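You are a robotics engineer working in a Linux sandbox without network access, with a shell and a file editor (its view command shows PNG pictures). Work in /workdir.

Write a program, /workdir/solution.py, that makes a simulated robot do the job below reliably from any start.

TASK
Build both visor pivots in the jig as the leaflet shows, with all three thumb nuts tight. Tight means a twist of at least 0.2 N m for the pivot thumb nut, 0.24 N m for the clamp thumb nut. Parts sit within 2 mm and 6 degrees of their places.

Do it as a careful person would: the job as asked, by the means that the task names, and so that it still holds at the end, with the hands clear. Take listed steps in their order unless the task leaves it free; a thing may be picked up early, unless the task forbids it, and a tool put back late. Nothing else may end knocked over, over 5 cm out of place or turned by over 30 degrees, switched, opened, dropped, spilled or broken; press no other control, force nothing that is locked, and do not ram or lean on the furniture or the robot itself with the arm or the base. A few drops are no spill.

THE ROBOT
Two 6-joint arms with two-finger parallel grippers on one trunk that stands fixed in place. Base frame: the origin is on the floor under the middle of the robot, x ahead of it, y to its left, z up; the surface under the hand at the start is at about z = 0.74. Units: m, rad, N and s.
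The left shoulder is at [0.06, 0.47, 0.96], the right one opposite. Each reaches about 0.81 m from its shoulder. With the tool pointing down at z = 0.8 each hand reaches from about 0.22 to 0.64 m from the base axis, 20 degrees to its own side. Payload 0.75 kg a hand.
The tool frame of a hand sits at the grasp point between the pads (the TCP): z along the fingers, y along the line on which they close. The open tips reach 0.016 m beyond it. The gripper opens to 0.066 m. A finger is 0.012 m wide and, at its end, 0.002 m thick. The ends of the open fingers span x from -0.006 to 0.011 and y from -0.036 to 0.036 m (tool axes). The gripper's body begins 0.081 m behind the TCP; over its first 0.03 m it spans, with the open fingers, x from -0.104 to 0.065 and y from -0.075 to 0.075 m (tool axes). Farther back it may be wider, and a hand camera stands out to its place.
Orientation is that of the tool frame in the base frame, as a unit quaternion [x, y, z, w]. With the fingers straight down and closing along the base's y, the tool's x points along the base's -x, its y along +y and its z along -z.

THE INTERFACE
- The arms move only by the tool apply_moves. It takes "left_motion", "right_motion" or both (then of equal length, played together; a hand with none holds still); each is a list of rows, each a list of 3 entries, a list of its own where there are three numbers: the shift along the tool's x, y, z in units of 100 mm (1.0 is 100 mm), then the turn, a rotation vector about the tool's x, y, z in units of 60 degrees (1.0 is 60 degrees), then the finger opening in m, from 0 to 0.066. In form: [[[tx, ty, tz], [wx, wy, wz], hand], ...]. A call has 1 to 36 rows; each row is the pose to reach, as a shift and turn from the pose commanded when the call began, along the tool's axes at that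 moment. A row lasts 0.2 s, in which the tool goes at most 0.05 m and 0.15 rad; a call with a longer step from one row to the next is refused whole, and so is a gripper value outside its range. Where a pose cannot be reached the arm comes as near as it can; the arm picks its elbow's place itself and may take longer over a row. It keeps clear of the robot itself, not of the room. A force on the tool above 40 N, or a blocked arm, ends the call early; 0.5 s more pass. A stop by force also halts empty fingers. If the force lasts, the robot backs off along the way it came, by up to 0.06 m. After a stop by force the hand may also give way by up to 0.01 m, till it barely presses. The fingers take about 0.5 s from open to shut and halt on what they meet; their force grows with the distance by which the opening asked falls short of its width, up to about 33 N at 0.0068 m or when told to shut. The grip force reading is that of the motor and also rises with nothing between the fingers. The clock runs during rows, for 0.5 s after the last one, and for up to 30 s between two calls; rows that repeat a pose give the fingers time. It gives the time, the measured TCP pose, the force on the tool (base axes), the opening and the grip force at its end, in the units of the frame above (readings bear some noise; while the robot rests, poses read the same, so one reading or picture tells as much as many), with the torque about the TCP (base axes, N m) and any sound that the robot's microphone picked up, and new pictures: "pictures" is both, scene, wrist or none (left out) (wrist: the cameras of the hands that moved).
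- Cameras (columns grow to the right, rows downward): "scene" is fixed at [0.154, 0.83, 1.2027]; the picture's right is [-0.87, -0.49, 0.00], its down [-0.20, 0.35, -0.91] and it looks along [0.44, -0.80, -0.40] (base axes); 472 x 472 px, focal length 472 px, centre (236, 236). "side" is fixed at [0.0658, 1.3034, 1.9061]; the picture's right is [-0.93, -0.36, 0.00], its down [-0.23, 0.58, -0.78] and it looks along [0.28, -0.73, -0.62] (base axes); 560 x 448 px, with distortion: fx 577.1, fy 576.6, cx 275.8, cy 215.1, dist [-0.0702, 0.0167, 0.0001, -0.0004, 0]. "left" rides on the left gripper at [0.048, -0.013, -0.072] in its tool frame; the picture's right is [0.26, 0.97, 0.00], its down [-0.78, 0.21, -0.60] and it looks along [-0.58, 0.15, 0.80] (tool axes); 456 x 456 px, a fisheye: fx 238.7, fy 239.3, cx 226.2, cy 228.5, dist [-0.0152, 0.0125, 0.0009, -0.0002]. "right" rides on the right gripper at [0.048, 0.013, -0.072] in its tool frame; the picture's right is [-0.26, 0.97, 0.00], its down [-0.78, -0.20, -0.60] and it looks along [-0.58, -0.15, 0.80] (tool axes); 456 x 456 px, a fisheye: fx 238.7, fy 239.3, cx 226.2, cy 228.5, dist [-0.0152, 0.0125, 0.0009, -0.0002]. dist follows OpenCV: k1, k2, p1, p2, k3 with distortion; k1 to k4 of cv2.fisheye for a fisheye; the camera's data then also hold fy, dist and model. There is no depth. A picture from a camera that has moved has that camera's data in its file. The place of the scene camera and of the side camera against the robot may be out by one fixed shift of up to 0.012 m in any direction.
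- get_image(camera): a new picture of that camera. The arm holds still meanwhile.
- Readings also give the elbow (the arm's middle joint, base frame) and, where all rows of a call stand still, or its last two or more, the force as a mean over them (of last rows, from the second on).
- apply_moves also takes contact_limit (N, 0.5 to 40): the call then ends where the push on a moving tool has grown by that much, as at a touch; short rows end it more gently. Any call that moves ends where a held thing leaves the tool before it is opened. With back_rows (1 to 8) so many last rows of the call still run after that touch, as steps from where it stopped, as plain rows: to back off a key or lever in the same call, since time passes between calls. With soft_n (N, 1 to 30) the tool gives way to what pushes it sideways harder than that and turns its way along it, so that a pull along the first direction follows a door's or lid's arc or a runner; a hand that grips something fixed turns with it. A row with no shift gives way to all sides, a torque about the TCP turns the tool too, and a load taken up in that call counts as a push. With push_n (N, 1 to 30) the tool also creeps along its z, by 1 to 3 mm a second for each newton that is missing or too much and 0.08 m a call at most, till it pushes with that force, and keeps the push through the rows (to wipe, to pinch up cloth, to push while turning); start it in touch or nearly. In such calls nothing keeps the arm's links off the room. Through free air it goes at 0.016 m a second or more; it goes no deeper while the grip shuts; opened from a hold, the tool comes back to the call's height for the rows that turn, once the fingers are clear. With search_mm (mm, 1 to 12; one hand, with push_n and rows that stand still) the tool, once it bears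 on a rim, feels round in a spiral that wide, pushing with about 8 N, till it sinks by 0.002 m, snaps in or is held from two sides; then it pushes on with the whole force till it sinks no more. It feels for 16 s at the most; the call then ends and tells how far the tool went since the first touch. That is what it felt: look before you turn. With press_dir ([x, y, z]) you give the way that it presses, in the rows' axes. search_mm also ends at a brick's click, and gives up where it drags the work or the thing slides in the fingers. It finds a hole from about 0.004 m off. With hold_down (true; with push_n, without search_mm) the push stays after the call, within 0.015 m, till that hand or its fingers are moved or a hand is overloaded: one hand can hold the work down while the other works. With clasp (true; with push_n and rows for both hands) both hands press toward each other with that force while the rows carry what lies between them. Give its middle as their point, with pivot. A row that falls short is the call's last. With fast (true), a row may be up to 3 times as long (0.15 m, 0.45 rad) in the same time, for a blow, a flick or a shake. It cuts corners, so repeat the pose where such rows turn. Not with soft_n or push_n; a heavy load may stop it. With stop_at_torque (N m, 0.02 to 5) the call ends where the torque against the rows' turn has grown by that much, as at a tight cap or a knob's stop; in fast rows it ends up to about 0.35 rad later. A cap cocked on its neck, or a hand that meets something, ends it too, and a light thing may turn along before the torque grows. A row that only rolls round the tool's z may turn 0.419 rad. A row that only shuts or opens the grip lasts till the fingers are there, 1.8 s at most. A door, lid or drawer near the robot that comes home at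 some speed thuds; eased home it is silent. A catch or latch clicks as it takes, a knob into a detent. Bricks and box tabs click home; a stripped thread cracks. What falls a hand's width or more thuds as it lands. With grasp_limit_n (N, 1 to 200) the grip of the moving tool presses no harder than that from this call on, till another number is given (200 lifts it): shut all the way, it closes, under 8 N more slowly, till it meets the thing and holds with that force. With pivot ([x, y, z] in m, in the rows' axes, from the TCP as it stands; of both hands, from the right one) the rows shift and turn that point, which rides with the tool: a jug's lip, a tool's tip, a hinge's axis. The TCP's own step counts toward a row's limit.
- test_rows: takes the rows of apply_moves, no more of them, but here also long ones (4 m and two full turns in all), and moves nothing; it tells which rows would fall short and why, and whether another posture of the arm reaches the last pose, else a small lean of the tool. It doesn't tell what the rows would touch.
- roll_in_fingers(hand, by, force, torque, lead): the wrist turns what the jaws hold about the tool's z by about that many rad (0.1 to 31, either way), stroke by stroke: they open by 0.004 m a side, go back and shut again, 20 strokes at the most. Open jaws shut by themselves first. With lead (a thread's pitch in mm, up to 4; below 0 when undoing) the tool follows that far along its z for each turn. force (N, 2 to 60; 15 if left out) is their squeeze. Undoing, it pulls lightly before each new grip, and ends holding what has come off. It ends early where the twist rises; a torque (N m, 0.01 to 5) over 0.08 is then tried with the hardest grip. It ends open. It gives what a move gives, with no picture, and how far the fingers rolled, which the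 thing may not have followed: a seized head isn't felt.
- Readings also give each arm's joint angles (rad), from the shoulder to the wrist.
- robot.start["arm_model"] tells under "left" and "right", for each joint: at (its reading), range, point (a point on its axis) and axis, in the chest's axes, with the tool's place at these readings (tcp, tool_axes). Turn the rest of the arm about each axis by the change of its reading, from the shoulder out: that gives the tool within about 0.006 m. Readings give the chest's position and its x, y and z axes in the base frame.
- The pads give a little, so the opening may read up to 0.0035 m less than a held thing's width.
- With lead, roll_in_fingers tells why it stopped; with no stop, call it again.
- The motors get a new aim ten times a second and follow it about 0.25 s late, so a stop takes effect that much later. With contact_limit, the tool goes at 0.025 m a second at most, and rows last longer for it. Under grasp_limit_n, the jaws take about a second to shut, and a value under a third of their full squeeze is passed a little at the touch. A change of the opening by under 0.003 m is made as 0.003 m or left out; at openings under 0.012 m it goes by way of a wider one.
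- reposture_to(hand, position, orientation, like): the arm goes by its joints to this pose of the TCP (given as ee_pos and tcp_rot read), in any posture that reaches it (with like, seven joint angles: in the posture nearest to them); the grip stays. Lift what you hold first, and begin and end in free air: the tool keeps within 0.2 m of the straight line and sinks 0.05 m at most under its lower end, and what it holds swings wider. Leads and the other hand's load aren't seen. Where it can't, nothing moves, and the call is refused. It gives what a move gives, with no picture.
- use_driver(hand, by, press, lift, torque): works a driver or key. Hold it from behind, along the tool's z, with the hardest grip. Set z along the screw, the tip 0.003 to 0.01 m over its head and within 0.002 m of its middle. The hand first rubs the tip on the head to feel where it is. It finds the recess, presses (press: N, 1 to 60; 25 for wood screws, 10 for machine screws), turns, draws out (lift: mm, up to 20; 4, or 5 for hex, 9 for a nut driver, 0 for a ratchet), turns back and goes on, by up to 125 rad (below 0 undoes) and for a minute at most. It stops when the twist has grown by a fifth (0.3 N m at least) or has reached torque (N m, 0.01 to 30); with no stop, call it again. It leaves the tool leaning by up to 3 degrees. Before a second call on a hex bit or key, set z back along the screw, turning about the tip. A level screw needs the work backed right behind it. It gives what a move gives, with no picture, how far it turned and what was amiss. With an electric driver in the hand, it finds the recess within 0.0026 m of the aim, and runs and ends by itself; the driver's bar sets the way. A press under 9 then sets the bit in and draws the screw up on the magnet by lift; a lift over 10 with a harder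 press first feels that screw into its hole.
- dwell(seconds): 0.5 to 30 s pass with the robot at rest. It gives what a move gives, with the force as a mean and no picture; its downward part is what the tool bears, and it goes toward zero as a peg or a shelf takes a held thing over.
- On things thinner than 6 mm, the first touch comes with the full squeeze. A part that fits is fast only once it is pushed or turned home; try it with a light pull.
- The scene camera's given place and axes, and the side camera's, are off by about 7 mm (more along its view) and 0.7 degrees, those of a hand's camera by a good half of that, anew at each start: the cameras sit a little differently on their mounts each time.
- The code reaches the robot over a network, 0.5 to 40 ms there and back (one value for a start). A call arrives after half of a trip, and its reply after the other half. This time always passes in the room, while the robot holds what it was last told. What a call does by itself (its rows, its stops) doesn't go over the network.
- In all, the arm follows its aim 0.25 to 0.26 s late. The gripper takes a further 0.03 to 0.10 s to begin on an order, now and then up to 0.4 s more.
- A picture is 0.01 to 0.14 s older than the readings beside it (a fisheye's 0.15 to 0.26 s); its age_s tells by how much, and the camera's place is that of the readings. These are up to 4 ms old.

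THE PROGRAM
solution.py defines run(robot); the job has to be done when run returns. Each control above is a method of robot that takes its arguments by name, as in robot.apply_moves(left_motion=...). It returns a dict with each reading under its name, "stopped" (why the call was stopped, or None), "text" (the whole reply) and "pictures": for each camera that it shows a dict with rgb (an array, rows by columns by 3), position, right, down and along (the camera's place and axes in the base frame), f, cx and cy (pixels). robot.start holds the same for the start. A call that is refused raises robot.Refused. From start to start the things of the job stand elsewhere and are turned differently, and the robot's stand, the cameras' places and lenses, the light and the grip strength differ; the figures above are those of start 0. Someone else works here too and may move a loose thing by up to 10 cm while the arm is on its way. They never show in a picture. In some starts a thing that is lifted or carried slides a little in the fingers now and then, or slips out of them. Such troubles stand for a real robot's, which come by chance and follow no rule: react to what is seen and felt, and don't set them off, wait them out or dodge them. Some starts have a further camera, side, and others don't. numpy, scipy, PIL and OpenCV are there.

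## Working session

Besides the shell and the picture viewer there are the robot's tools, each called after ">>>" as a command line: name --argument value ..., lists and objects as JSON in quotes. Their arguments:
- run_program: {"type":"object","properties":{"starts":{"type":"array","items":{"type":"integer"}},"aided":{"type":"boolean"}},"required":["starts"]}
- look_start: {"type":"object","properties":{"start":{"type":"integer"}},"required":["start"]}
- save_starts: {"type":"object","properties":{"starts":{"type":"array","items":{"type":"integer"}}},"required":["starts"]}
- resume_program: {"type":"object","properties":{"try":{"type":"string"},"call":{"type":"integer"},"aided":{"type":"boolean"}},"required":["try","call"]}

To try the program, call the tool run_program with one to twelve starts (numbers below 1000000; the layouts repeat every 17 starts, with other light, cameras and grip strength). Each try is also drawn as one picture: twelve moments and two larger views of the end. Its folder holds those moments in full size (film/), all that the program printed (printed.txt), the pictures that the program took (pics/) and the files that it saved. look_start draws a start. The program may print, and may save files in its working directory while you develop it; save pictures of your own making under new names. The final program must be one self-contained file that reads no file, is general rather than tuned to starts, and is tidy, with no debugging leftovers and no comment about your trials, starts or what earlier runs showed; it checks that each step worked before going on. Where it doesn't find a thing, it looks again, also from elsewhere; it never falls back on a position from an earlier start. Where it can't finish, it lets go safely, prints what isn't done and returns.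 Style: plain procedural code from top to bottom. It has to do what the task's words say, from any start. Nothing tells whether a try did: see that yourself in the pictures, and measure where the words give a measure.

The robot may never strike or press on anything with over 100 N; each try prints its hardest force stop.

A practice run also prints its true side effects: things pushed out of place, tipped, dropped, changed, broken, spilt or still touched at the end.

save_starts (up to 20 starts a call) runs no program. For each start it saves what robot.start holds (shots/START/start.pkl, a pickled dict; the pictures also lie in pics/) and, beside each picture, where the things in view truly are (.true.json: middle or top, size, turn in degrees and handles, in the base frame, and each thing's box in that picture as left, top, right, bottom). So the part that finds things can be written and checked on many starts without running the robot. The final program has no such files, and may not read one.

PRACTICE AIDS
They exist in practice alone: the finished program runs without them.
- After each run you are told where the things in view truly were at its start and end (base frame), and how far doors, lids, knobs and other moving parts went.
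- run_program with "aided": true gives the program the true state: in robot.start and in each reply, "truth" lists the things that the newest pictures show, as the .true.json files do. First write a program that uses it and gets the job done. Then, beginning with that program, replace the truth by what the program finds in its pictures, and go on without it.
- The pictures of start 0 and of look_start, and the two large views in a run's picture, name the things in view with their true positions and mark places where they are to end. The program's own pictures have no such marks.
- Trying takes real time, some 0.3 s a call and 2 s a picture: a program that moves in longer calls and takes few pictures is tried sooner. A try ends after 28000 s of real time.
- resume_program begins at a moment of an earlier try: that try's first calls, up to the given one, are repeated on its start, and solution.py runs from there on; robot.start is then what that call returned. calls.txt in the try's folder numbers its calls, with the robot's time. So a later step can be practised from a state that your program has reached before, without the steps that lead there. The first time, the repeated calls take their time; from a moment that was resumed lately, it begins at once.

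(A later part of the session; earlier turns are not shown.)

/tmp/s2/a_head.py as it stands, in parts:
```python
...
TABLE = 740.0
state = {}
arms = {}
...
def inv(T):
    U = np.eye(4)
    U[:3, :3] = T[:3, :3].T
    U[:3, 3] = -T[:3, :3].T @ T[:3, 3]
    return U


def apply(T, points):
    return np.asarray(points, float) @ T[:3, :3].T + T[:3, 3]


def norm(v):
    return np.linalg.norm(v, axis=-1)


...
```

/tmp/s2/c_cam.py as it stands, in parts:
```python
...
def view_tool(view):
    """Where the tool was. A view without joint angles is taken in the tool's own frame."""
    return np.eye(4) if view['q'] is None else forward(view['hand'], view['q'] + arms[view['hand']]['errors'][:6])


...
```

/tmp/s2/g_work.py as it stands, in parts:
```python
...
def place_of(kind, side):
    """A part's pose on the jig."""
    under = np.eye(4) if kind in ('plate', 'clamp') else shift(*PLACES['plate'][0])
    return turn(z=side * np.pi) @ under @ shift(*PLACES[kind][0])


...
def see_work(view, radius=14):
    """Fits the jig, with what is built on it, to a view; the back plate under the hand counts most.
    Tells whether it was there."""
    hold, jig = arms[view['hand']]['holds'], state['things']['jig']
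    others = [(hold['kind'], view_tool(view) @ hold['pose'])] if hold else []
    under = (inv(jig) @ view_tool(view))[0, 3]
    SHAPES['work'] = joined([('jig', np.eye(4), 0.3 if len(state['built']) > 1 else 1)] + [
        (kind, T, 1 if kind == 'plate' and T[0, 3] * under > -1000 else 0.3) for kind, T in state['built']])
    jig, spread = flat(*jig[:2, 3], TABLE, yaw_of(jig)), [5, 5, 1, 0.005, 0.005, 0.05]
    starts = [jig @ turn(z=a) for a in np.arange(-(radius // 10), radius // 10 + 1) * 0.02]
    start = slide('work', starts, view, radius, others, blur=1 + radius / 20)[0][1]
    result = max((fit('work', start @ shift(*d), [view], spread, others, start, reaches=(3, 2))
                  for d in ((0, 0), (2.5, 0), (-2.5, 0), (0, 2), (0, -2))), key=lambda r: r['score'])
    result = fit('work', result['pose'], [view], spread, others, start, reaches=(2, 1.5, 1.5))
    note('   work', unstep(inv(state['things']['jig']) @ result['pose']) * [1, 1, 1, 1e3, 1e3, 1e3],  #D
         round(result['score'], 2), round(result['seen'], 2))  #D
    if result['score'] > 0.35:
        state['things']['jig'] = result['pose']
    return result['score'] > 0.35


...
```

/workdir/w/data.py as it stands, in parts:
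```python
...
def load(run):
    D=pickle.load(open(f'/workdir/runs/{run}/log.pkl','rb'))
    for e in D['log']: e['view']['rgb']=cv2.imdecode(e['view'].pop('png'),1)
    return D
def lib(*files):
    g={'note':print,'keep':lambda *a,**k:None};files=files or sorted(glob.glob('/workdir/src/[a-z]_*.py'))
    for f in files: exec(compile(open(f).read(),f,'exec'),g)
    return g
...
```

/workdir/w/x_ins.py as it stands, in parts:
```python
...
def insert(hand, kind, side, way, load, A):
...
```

```bash
cd /workdir && python w/dbg.py 017_start35 899 1000 'found|next|again|arrive|risen|placed' | cut -c1-110; for r in 34 35 36 37 39 40; do echo == $r; python w/dbg.py 017_start$r 100 320 'found|next|again|arrive|risen|placed' | grep -E "twist|stroke" | awk '/stroke/{printf "\n%s %s %s %s %s %s: ", $1,$3,$4,$5,$6,""} /twist/{printf "%s/%s/%s ", $4,$5,$6}' | grep / | cut -c1-330; done
```

```text
899 twist -2.1 0.06 0.11 24.4
901 stroke 1.8 [0.1 0.4 0.7] 3.3 {w .64}
901 TRUE nut 1 [-0.3 -0.9 1.2 0 0 -128] 0
904 > apply_moves ['stopped in row 7 (right hand): the torque grew by the amount asked; the commanded pose is 
907 twist -0.53 0.18 0.22 24.1
908 twist -0.47 0.23 0.23 24.1
909 twist -0.41 0.12 0.19 24.1
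910 twist -0.35 0.24 0.27 24.1
911 twist -0.29 0.14 0.18 24.1
912 twist -0.23 0.12 0.17 23.8
913 twist -0.17 0.04 0.06 23.2
915 stroke 2.1 [-0.2 0.8 -0.4] 3.6 {w .63}
915 TRUE nut 1 [-0.3 -0.9 1.2 0 0 -128] 0
918 > apply_moves ['stopped in row 4 (right hand): the torque grew by the amount asked; the commanded pose is 
921 twist -1.37 0.37 0.46 24.4
925 TRUE nut 1 [-0.3 -0.9 1.2 0 0 -128] 0 {w[0.1 -0.5 1.1 | -0 2 -14] .67}
== 34
296 1.6 [-2.3 -0.8 -1] : -0.01/0.06/30.0 0.11/0.05/30.0 0.08/0.04/30.0 0.04/0.04/30.0 
== 35
204 1.9 [-0.6 -2.3 -0.6] : 0.01/0.05/30.5 0.17/0.12/30.5 0.12/0.11/30.5 0.11/0.06/30.5 0.12/0.09/30.5 0.08/0.05/30.5 
217 0.7 [-0.4 -1.5 -0.9] : 0.12/0.05/30.0 0.03/0.06/30.0 0.08/0.02/30.0 0.14/0.1/30.0 0.14/0.02/30.0 0.04/0.03/30.0 
229 0 [0.4 -1.5 0.1] : 0.1/0.07/28.8 0.07/0.04/28.3 0.13/0.14/27.7 0.24/0.31/27.7 0.2/0.32/26.9 0.36/0.43/26.9 0.35/0.13/26.3 0.03/0.13/24.4 
244 0 [-3.3 -1.3 -2.6] : 0.24/0.29/25.8 0.34/0.34/25.8 0.38/0.53/25.8 0.1/0.1/24.1 -0.07/-0.08/22.4 
257 0 [-4.7 0.3 0.2] : 0.04/0.02/28.0 0.16/0.16/27.4 0.11/0.05/27.2 0.28/0.29/26.9 0.35/0.39/26.9 0.38/0.54/27.2 0.37/0.51/27.4 0.48/0.6/27.4 
== 36
182 1.8 [-2.2 0.9 -1.3] : 0.06/0.04/30.0 0.07/0.13/30.0 0.03/0.05/30.0 -0.08/0.05/30.0 
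192 0.7 [-2.5 0.3 -1.1] : 0.06/0.11/30.8 0.09/0.11/30.8 0.1/0.09/30.8 0.01/0.06/30.8 
203 0 [-1.4 0.7 1.5] : 0.14/0.18/25.8 0.21/0.19/25.8 -0.03/0.14/23.9 0.03/0.06/22.4 
214 0 [-1.6 1.5 1.6] : 0.2/0.25/29.3 0.11/0.1/28.5 0.24/0.28/28.1 0.27/0.28/28.1 0.3/0.3/27.7 0.33/0.32/27.7 0.14/0.1/27.4 0.09/-0.04/27.0 
229 0 [-1.4 2 1.4] : 0.16/0.16/29.3 0.16/0.2/29.3 0.16/0.27/28.9 0.2/0.24/28.9 0.25/0.27/28.5 0.27/0.29/28.5 0.2/0.2/28.1 -0.03/-0.05/24.3 
244 0 [-1.7 1.4 2] : 0.3/0.3/30.4 0.33/0.38/30.4 0.28/0.38/30.8 0.33/0.37/30.8 0.15/0.29/30.4 0.19/0.29/30.0 0.3/0.4/29.6 0.33/0.4/29.6 0.39/0.43/29.6 0.42/0.5/29.3 
== 37
172 1.9 [-0.7 0.7 -1.5] : 0.06/0.08/29.9 0.12/0.08/29.9 0.07/0.07/29.9 0.1/0.1/29.9 0.09/0.07/29.9 0.06/0.07/29.9 
184 1.1 [-1.2 1.3 -1.7] : 0.01/0.03/30.1 0.05/0.03/30.1 0.06/0.03/30.1 0.04/0.02/30.1 
194 0.5 [-1.6 1.7 -1.5] : 0.1/0.12/29.8 0.18/0.27/29.6 0.23/0.27/29.4 0.29/0.32/29.4 0.18/0.23/29.4 0.29/0.3/29.4 0.29/0.37/29.4 0.22/0.21/29.1 0.19/0.27/28.6 -0.1/0.02/27.5 
== 39
== 40
136 5.4 [-2 0.2 -1.3] : 0.12/0.23/14.4 0.17/0.23/14.4 0.23/0.3/14.4 0.22/0.26/14.4 0.28/0.26/14.4 
166 1.4 [-3.4 2.3 -2.2] : 0.08/0.06/30.0 -0.02/0.05/30.0 0.04/0.02/30.0 0.04/0.05/30.0 
177 0.7 [-1.4 0.2 1.5] : 0.04/0.03/30.7 0.06/0.05/30.7 0.04/-0.01/30.7 0.06/0.03/30.7 
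187 0 [-2 2.1 -0.4] : 0.18/0.19/30.0 0.14/0.26/30.0 0.25/0.31/30.0 0.3/0.25/30.0 0.23/0.32/30.0 0.22/0.31/30.0 0.2/0.26/30.3 0.23/0.25/30.3 0.17/0.27/30.0 0.22/0.23/29.6 0.22/0.17/29.6 0.26/0.35/29.2 0.29/0.28/29.2 0.33/0.37/29.6 0.13/0.14/29.2 0.12/0.1/29.2 
210 0 [-0.3 0.1 3.2] : 0.3/0.42/30.3 0.41/0.37/30.3 
```

```bash
cd /workdir && export OMP_NUM_THREADS=1 OPENBLAS_NUM_THREADS=1; cp /tmp/s2/c_cam.py /tmp/s2/g_work.py src/; python - <<'E'
p='/workdir/src/g_work.py';s=open(p).read()
s=s.replace("""                  for d in ((0, 0), (2.5, 0), (-2.5, 0), (0, 2), (0, -2))), key=lambda r: r['score'])""","""                  for d in ((0, 0), (2.5, 0), (-2.5, 0), (0, 2), (0, -2))),
                 key=lambda r: r['score'] - PEN * (r['pose'][2, 3] - TABLE - 0.4) ** 2)""")
open(p,'w').write(s)
E
cat > w/t_jump.py <<'E'
import sys,time;sys.path.insert(0,'w')
from data import *
import os,collections;os.chdir('/tmp')
g=lib();G=type('G',(),g);N=[];g['note']=lambda *a:N.append(a);g['PEN']=float(sys.argv[1])
for r in sys.argv[2:]:
    D=load(r);G.arms.update(D['arms']);last=None;out=[]
    for e in D['log']:
        if e['tag'] not in('over','placed') or e['tag']=='placed' and e['kind'] not in('clamp','nut'):continue
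        v=e['view'];h=v['hand'];k=e['kind'];G.state.update(things=dict(D['state']['things'],jig=e['jig']))
        G.state['built']=[(kk,G.place_of(kk,int(T[0,0]<0))) for kk,T in e['built']]
        G.arms[h]['holds']=dict(kind=k,pose=e['held']) if 'held' in e else None
        if (k,h,len(e['built']),e['tag'])!=last: out.append((k,h,e['call'],[],G.apply(G.inv(e['jig']),G.view_tool(v)[:3,3])*[1,1,0]+[0,0,35]))
        last=k,h,len(e['built']),e['tag']
        if len(out[-1][3])>7: continue
        G.see_work(v);out[-1][3].append(G.apply(G.state['things']['jig'],out[-1][4]))
    for k,h,c,P,_ in out:
        P=np.array(P);d=P-np.median(P,0)
        if len(P)>2: print(r[-2:],c,k,h[0],'z%.1f'%(np.median(P[:,2])-775),' '.join('%.1f'%x for x in np.linalg.norm(d[:,:2],axis=1)),'| z',' '.join('%.1f'%x for x in d[:,2]))
E
(python w/t_jump.py 0 017_start35 017_start39 > /tmp/j0.txt &  python w/t_jump.py 0.012 017_start35 017_start39 > /tmp/j1.txt; wait); paste -d'\n' /tmp/j0.txt /tmp/j1.txt
```

```text
35 110 plate l z0.3 0.6 0.1 0.1 0.1 0.2 0.1 | z -1.3 0.0 0.0 0.1 -0.1 -0.0
35 110 plate l z0.3 0.6 0.1 0.1 0.1 0.2 0.1 | z -1.3 0.0 0.0 0.1 -0.1 -0.0
35 129 plate r z0.2 0.4 1.6 0.2 | z -1.6 0.0 0.7
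35 129 plate r z0.2 0.4 1.6 0.2 | z -1.6 0.0 0.7
35 178 clamp r z1.1 0.2 0.2 0.3 0.1 0.5 0.1 0.0 0.1 | z 0.1 -0.1 0.0 0.0 -0.2 -0.0 -0.1 0.0
35 178 clamp r z1.1 0.2 0.2 0.3 0.1 0.5 0.1 0.0 0.1 | z 0.1 -0.1 0.0 0.0 -0.2 -0.0 -0.1 0.0
35 288 pawl l z0.3 0.1 0.0 0.0 0.3 0.7 0.2 | z -0.0 -0.1 0.1 0.2 -2.2 0.0
35 288 pawl l z0.3 0.1 0.0 0.0 0.3 0.7 0.2 | z -0.0 -0.1 0.1 0.2 -2.2 0.0
35 307 pawl r z1.0 0.1 0.1 0.1 0.1 | z -1.0 0.1 0.2 -0.1
35 307 pawl r z1.0 0.1 0.1 0.1 0.1 | z -1.0 0.1 0.2 -0.1
35 326 buffer l z0.6 0.3 0.0 0.2 | z 0.0 0.3 -0.0
35 326 buffer l z0.6 0.3 0.0 0.2 | z 0.0 0.3 -0.0
35 361 catch l z0.6 0.6 0.1 0.1 0.1 0.3 | z -1.1 0.1 0.0 0.0 -0.2
35 361 catch l z0.6 0.6 0.1 0.1 0.1 0.3 | z -1.1 0.1 0.0 0.0 -0.2
35 378 catch r z0.3 0.5 0.4 0.0 | z -1.6 0.0 0.3
35 378 catch r z0.3 0.5 0.4 0.0 | z -1.6 0.0 0.3
35 397 wheel l z0.8 0.0 0.3 0.2 0.1 0.3 0.2 0.1 0.3 | z -1.0 -0.0 -0.1 0.1 0.3 0.0 -0.2 0.0
35 397 wheel l z0.8 0.0 0.3 0.2 0.1 0.3 0.2 0.1 0.3 | z -1.0 -0.0 -0.1 0.1 0.3 0.0 -0.2 0.0
35 421 wheel r z0.5 0.2 0.2 0.2 | z 0.0 0.8 -0.4
35 421 wheel r z0.5 0.2 0.2 0.2 | z 0.0 0.8 -0.4
35 460 cover l z0.4 0.6 0.1 0.1 0.1 0.5 0.3 1.1 1.0 | z -1.1 0.0 0.1 -0.0 -0.4 -0.3 0.5 0.4
35 460 cover l z0.4 0.6 0.1 0.1 0.1 0.5 0.3 1.1 1.0 | z -1.1 0.0 0.1 -0.0 -0.4 -0.3 0.5 0.4
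35 539 cover r z-0.1 0.2 0.1 0.2 0.2 0.6 | z -0.7 0.1 -0.0 0.0 0.6
35 539 cover r z-0.1 0.2 0.1 0.2 0.2 0.6 | z -0.7 0.1 -0.0 0.0 0.6
35 617 nut l z0.3 0.6 0.4 0.5 0.3 0.6 0.3 0.3 0.4 | z -0.6 -0.0 0.2 -0.2 -0.5 0.0 0.3 0.2
35 617 nut l z0.3 0.6 0.4 0.5 0.3 0.6 0.3 0.3 0.4 | z -0.6 -0.0 0.2 -0.2 -0.5 0.0 0.3 0.2
35 682 nut l z0.9 0.1 0.3 0.9 0.2 0.1 0.1 0.7 0.3 | z -0.4 0.0 -0.1 0.3 -0.0 -0.1 0.4 0.4
35 682 nut l z0.9 0.1 0.3 0.9 0.2 0.1 0.1 0.7 0.3 | z -0.4 0.0 -0.1 0.3 -0.0 -0.1 0.4 0.4
35 755 nut r z0.9 0.4 0.1 0.0 0.0 0.1 0.4 0.1 | z -0.9 -0.1 0.3 0.0 0.0 -0.0 0.1
35 755 nut r z0.9 0.4 0.1 0.0 0.0 0.1 0.4 0.1 | z -0.9 -0.1 0.3 0.0 0.0 -0.0 0.1
35 764 nut r z0.2 1.2 0.4 0.1 0.1 0.1 0.4 0.9 0.7 | z -0.2 0.5 0.0 -0.0 0.0 -0.1 -0.2 0.4
35 764 nut r z0.2 1.2 0.4 0.1 0.1 0.1 0.4 0.9 0.7 | z -0.2 0.5 0.0 -0.0 0.0 -0.1 -0.2 0.4
39 81 plate l z0.5 0.3 0.1 0.2 0.0 | z -0.5 0.1 0.2 -0.1
39 81 plate l z0.5 0.3 0.1 0.2 0.0 | z -0.5 0.1 0.2 -0.1
39 97 plate r z0.6 0.1 0.0 0.1 0.1 0.1 0.1 0.2 | z -0.9 0.1 0.2 0.0 -0.4 0.2 -0.3
39 97 plate r z0.6 0.1 0.0 0.1 0.1 0.1 0.1 0.2 | z -0.9 0.1 0.2 0.0 -0.4 0.2 -0.3
39 134 clamp r z0.4 0.3 0.0 0.9 | z -0.1 0.0 0.3
39 134 clamp r z0.4 0.3 0.0 0.9 | z -0.1 0.0 0.3
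```

```bash
cd /workdir; wc -l src/*.py; cat src/a_head.py src/b_arm.py
```

```text
   73 src/a_head.py
  305 src/b_arm.py
  346 src/c_cam.py
  221 src/d_find.py
   48 src/dev.py
  111 src/e_part.py
  265 src/f_grip.py
  444 src/g_work.py
 1813 total
"""Builds two visor pivots in their jig. Lengths are in mm, angles in rad, poses are 4 x 4 matrices."""
from itertools import product

import cv2
import numpy as np
from scipy.spatial import ConvexHull
from scipy.spatial.transform import Rotation

HANDS = ('left', 'right')
TABLE = 740.0
state = {}
arms = {}


# ---------------------------------------------------------------- poses

def shift(x=0.0, y=0.0, z=0.0):
    T = np.eye(4)
    T[:3, 3] = x, y, z
    return T


def turn(x=0.0, y=0.0, z=0.0):
    T = np.eye(4)
    T[:3, :3] = cv2.Rodrigues(np.array([x, y, z], float))[0]
    return T


def step(d):
    """The pose made of the shift d[:3] and the rotation vector d[3:]."""
    return shift(*d[:3]) @ turn(*d[3:])


def unstep(T):
    return np.r_[T[:3, 3], Rotation.from_matrix(T[:3, :3]).as_rotvec()]


def inv(T):
    U = np.eye(4)
    U[:3, :3] = T[:3, :3].T
    U[:3, 3] = -T[:3, :3].T @ T[:3, 3]
    return U


def apply(T, points):
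    return np.asarray(points, float) @ T[:3, :3].T + T[:3, 3]


def norm(v):
    return np.linalg.norm(v, axis=-1)


def unit(v):
    return v / np.maximum(norm(v), 1e-9)[..., None]


def wrap(angle):
    return (angle + np.pi) % (2 * np.pi) - np.pi


def yaw_of(T):
    return np.arctan2(T[1, 0] - T[0, 1], T[0, 0] + T[1, 1])


def tilt_of(T):
    return np.arccos(np.clip(T[2, 2], -1, 1))


def flat(x, y, z, yaw=0.0):
    return shift(x, y, z) @ turn(z=yaw)


DOWN = turn(y=np.pi)


# ---------------------------------------------------------------- arms

JOINTS = [0, 1, 3, 4, 5, 6]
WRIST = 199.7          # from the wrist's centre to the TCP
REACH = 594.0          # from the shoulder to the wrist's centre
TIP = 15.8             # from the TCP to the fingertips
WRIST_STIFFNESS = 12.5   # N m for each rad that the last joint trails its command
OPEN = 66.0
CLEAR = 865.0          # height of the TCP on the way from place to place
LOWEST = np.array([-1.9, -1.2, 0.5, -1.3, 0.2, -2.98])
HIGHEST = np.array([1.9, 1.2, 2.9, 1.3, 2.15, 2.98])


def set_up_arm(hand, start):
    model = start['arm_model'][hand]
    chest = np.array(start['chest position'])
    home = shift(*1000 * (model['tcp'] + chest))
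    home[:3, :3] = Rotation.from_matrix(np.array(model['tool_axes']).T).as_matrix()
    points = 1000 * (np.array(model['point']) + chest)[JOINTS]
    arms[hand] = dict(
        home=home, at=np.array(model['at'])[JOINTS], points=points, shoulder=points[1],
        axes=unit(np.array(model['axis'])[JOINTS]),
        sense=np.sign(model['axis'][0][2]),    # of the first and last joints: the arms are mirror images
        mount=inv(read_pose(hand, start)) @ picture_pose(start['pictures'][hand]),
        errors=np.zeros(12),       # of the six joints' readings, and of the camera's mount
        lag=np.array([[-2.5, 6, -0.5, -2, -4, -3], [2.8, 43, 11, 2, 4, 3]]) / 1000,
        landing=np.array([2, 6, 6, -1, 1, 2]) / 1000, landings=1,
        command=None, opening=OPEN, holds=None)


def forward(hand, q, jacobian=False):
    arm = arms[hand]
    T, axes, points = np.eye(4), [], []
    for axis, point, angle in zip(arm['axes'], arm['points'], q - arm['at']):
        axes.append(T[:3, :3] @ axis)
        points.append(apply(T, point))
        joint = turn(*axis * angle)
        joint[:3, 3] = point - joint[:3, :3] @ point
        T = T @ joint
    T = T @ arm['home']
    if jacobian:
        return T, np.r_[np.cross(axes, T[:3, 3] - points).T, np.transpose(axes)]
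    return T


def pose_gap(goal, T):
    return np.r_[goal[:3, 3] - T[:3, 3], cv2.Rodrigues(goal[:3, :3] @ T[:3, :3].T)[0].ravel()]


def inverse(hand, goal, q):
    scale = np.array([1, 1, 1, 300, 300, 300])
    for _ in range(25):
        T, J = forward(hand, q, True)
        J = J * scale[:, None]
        d = np.linalg.solve(J.T @ J + 5 * np.eye(6), J.T @ (pose_gap(goal, T) * scale))
        q = q + d / max(1, abs(d).max() / 0.4)
        if abs(d).max() < 1e-5:
            break
    return q


def stretch(hand, T):
    return norm(apply(T, [0, 0, -WRIST]) - arms[hand]['shoulder'])


def posture(hand, goal):
    """The true joint angles for a pose of the tool, or None if it is out of reach."""
    if stretch(hand, goal) > REACH:
        return None
    out = apply(goal, [0, 0, -WRIST]) - arms[hand]['shoulder']
    swing = np.arctan2(out[1], out[0])
    swing, roll = arms[hand]['sense'] * np.array([swing, wrap(swing - yaw_of(goal @ DOWN))])
    q = inverse(hand, goal, np.array([swing, 0.5, 1.4, 0, 1.25, roll]))
    q[5] = wrap(q[5])
    read = q - arms[hand]['errors'][:6]
    if (read < LOWEST).any() or (read > HIGHEST).any() or norm(pose_gap(goal, forward(hand, q))) > 0.2:
        return None
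    return q


def read_pose(hand, reply):
    T = shift(*1000 * np.array(reply[hand + '_ee_pos']))
    T[:3, :3] = Rotation.from_quat(reply[hand + '_tcp_rot']).as_matrix()
    return T


def read_joints(hand):
    """The joint angles that agree best with both the angles and the pose as they read."""
    q = np.array(state['reply'][hand + '_joint angles'])[JOINTS]
    T, J = forward(hand, q, True)
    scale = np.array([1, 1, 1, 200, 200, 200]) / 200
    J = J * scale[:, None]
    gap = pose_gap(read_pose(hand, state['reply']), T) * scale
    return q + np.linalg.solve(J.T @ J + np.eye(6), J.T @ gap)


def tool(hand):
    """Where the tool truly is."""
    return forward(hand, read_joints(hand) + arms[hand]['errors'][:6])


def gap_of(hand):
    return 1000 * state['reply'][hand + '_opening']


def call(control, **arguments):
    state['reply'] = getattr(state['robot'], control)(**arguments)
    return state['reply']


def send(hand, rows, **options):
    """Plays rows, each a step from the pose now commanded, with the opening that the hand has been given."""
    arm = arms[hand]
    motion = [[[float(v) for v in d[:3] / 100], [float(v) for v in d[3:] * 3 / np.pi], float(arm['opening']) / 1000]
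              for d in rows]
    reply = call('apply_moves', **{hand + '_motion': motion}, **options)
    if reply['stopped'] or 'short by' in reply['text']:
        arm['command'] = None
    if arm['holds'] and ('left the tool' in reply['text'] or gap_of(hand) < arm['holds']['gap'] - 5):
        raise Trouble('the %s slipped out of the fingers' % release(hand, known=False)['kind'])
    return reply


def release(hand, known=True):
    """Books what the hand held as a loose part again."""
    hold, arms[hand]['holds'] = arms[hand]['holds'], None
    state['loose'].append(dict(kind=hold['kind'], pose=tool(hand) @ hold['pose'], flat=known))
    return state['loose'][-1]


def regain_command(hand):
    """After a call that ends where it finds it, tells the arm anew to be where it is."""
    q = read_joints(hand)
    q[1] -= 0.012
    q = np.clip(q, LOWEST - 0.05, HIGHEST + 0.05)
    T = forward(hand, q)
    call('reposture_to', hand=hand, position=(T[:3, 3] / 1000).tolist(),
         orientation=Rotation.from_matrix(T[:3, :3]).as_quat().tolist(), like=np.insert(q, 2, 0).tolist())
    arms[hand]['command'] = q


def play(hand, commands, **options):
    """Plays a row for each of these joint commands. Tells whether all were played."""
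    arm = arms[hand]
    while commands:
        batch, commands = commands[:20], commands[20:]
        origin = inv(forward(hand, arm['command']))
        arm['command'] = batch[-1]
        send(hand, [unstep(origin @ forward(hand, q)) for q in batch], **({} if commands else options))
        if arm['command'] is None:
            return False
    return True


def lags(hand, q):
    """How far friction and weight hold the joints off their commands as they rise (first row) and as they fall."""
    reach = norm((apply(forward(hand, q), [0, 0, -WRIST]) - arms[hand]['shoulder'])[:2])
    return arms[hand]['lag'] + np.outer([30e-6, 68e-6], np.eye(6)[1]) * (reach - 500)


def bear(hand, goals, load, **options):
    """Leads the tool through nearby poses while it presses straight down as if it were to sink by load more.
    With no load (None) the joints are left in the middle of their friction."""
    arm, commands = arms[hand], []
    if arm['command'] is None:
        regain_command(hand)
    q = read_joints(hand) + arm['errors'][:6]
    lag = lags(hand, q).mean(0)
    if load is not None:
        give = forward(hand, q, True)[1][2] * [0, 1, 1, 0, 0, 0]
        lag = np.r_[lag[0], lags(hand, q)[0, 1], lag[2:]] + load * give / (give @ give)
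    for goal in goals:
        q = inverse(hand, goal, q)
        commands.append(q - arm['errors'][:6] - lag)
    return play(hand, commands, **options)


def peck(hand, goal, depth, vigour, **options):
    """Lifts the tool, shakes the joints loose and lets it down by the shoulder alone, through a nearby goal and
    by depth further. This way it lands within half a millimetre."""
    arm, shoulder = arms[hand], np.eye(6)[1]
    if arm['command'] is None:
        regain_command(hand)
    q = inverse(hand, goal, read_joints(hand) + arm['errors'][:6])
    q = q - arm['errors'][:6] - arm['landing'] - shoulder * depth / forward(hand, q, True)[1][2, 1]
    up, swing = -0.06 * shoulder, vigour * np.array([12, 0, -20, 20, 20, 20]) / 1000
    rows = [q + up + swing * k for k in (1, 1, 0.5, 0.2, 0, 0)] + [q + up / 3, q, q]
    if play(hand, [(arm['command'] + rows[0]) / 2] + rows, **options) and vigour == 1:
        arm['landings'] += 1
        arm['landing'] += (read_joints(hand) - q - arm['landing']) * (1 - shoulder) / min(arm['landings'], 4)


def roll(hand, angle, wait=0, **options):
    """Turns the last joint so that the tool rolls to this angle from the middle of its range."""
    arm = arms[hand]
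    if arm['command'] is None:
        regain_command(hand)
    by = angle - arm['sense'] * arm['command'][5]
    arm['command'] = np.r_[arm['command'][:5], arm['sense'] * angle]
    shares = np.linspace(0, 1, int(abs(by) / 0.41) + 2)[1:]
    return send(hand, [np.eye(6)[5] * by * k for k in np.r_[[0] * wait, shares, [1] * wait]], **options)


def follow(hand, path, rest=0, **options):
    """Leads the joints through the readings in path, each commanded ahead by what its friction holds back."""
    arm = arms[hand]
    if arm['command'] is None:
        regain_command(hand)
    last, command, run, commands = read_joints(hand), arm['command'], np.zeros(6), []
    lag = lags(hand, last)
    stuck = np.array([np.minimum(lag[0], last - command), np.maximum(lag[1], last - command)])
    before = last, command, arm['lag'].copy()  #D
    for q in path:
        moves = abs(q - last) > 0.0012
        run = np.where(moves, q - last + run * (run * (q - last) > 0), run)
        lag = lags(hand, q)
        aim = np.where(moves, q - np.where(run > 0, *np.where(abs(run) < 0.03, stuck, lag)), command)
        d = unstep(inv(forward(hand, command)) @ forward(hand, aim))
        count = int(max(norm(d[:3]) / 46, norm(d[3:]) / 0.142)) + 1
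        commands += [command + (aim - command) * k / count for k in range(1, count + 1)]
        last, command = np.where(moves, q, last), aim
    if not play(hand, commands + [command] * rest, **options):
        return False
    seen = read_joints(hand) - command
    MOVES.append((hand, before, np.array(path[-3:]), len(path), run, command, read_joints(hand)))  #D
    for side, sign in enumerate((1, -1)):
        change = np.clip(seen - lag[side], -0.012, 0.012) * [0.2, 0.35, 0.15, 0.15, 0.1, 0.2]
        arm['lag'][side] += change * (run * sign > 0.02)
    return True


def move(hand, *goals, pace=42.0, rest=0, **options):
    """Takes the tool along straight lines through true poses."""
    offsets = arms[hand]['errors'][:6]
    q0, path = read_joints(hand) + offsets, []
    for goal in goals:
        q1 = posture(hand, goal)
        if q1 is None:
            raise Trouble('the %s hand cannot reach %s' % (hand, goal[:3, 3].round()))
        start = forward(hand, q0)
        count = int(max(norm(goal[:3, 3] - start[:3, 3]) / pace, norm(unstep(inv(start) @ goal)[3:]) / 0.13)) + 1
        for k in np.arange(1, count + 1) / count:
            q = q0 + (q1 - q0) * k
            T = forward(hand, q)
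            T[:3, 3] = start[:3, 3] + (goal[:3, 3] - start[:3, 3]) * k
            path.append((inverse(hand, T, q) if stretch(hand, T) < REACH + 3 else q) - offsets)
        q0 = q1
    return follow(hand, path, rest, **options)


def within_reach(hand, T, limit=REACH - 8):
    """T, leant outward about its TCP as far as the arm's length asks."""
    out = unit((T[:3, 3] - arms[hand]['shoulder']) * [1, 1, 0])
    for lean in np.arange(0, 1.0, 0.02):
        leant = shift(*T[:3, 3]) @ turn(out[1] * lean, -out[0] * lean) @ shift(*-T[:3, 3]) @ T
        if stretch(hand, leant) < limit:
            break
    return leant


def raised(hand, T, height):
    """The pose straight above T at this height, drawn in toward the shoulder if the arm is too short for it."""
    T = shift(z=max(0.0, height - T[2, 3])) @ T
    inward = unit((arms[hand]['shoulder'] - T[:3, 3]) * [1, 1, 0])
    while stretch(hand, T) > REACH - 1:
        T = shift(*inward) @ T
    return T


def travel(hand, goal, **options):
    """Goes to a pose over the top of everything on the table."""
    for _ in range(2):
        here = tool(hand)
        way = [raised(hand, T, CLEAR) for T in (here, goal) if T[2, 3] < CLEAR - 12]
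        if norm(here[:2, 3] - goal[:2, 3]) < 25 and min(here[2, 3], goal[2, 3]) > CLEAR - 45:
            way = []
        if move(hand, *[T for T in way if posture(hand, T) is not None], goal, **options):
            return
    raise Trouble('the %s arm is stopped on its way' % hand)


def draw_back(hand, distance=34.0, **options):
    """Draws the hand straight back along its fingers."""
    here = tool(hand)
    q = read_joints(hand) + arms[hand]['errors'][:6]
    path = [inverse(hand, here @ shift(z=-d), q) - arms[hand]['errors'][:6] for d in np.r_[2, 6, 11, 20, distance]]
    follow(hand, path, **options)


def set_fingers(hand, opening, rest=1, **options):
    arms[hand]['opening'] = opening
    send(hand, [np.zeros(6)] * (1 + rest), **options)


def park(hand):
    side = np.sign(arms[hand]['shoulder'][1])
    goal = flat(330, 420 * side, 900) @ DOWN
    if norm(tool(hand)[:3, 3] - goal[:3, 3]) > 30:
        travel(hand, goal)


class Trouble(Exception):
    """A step cannot be done."""
```

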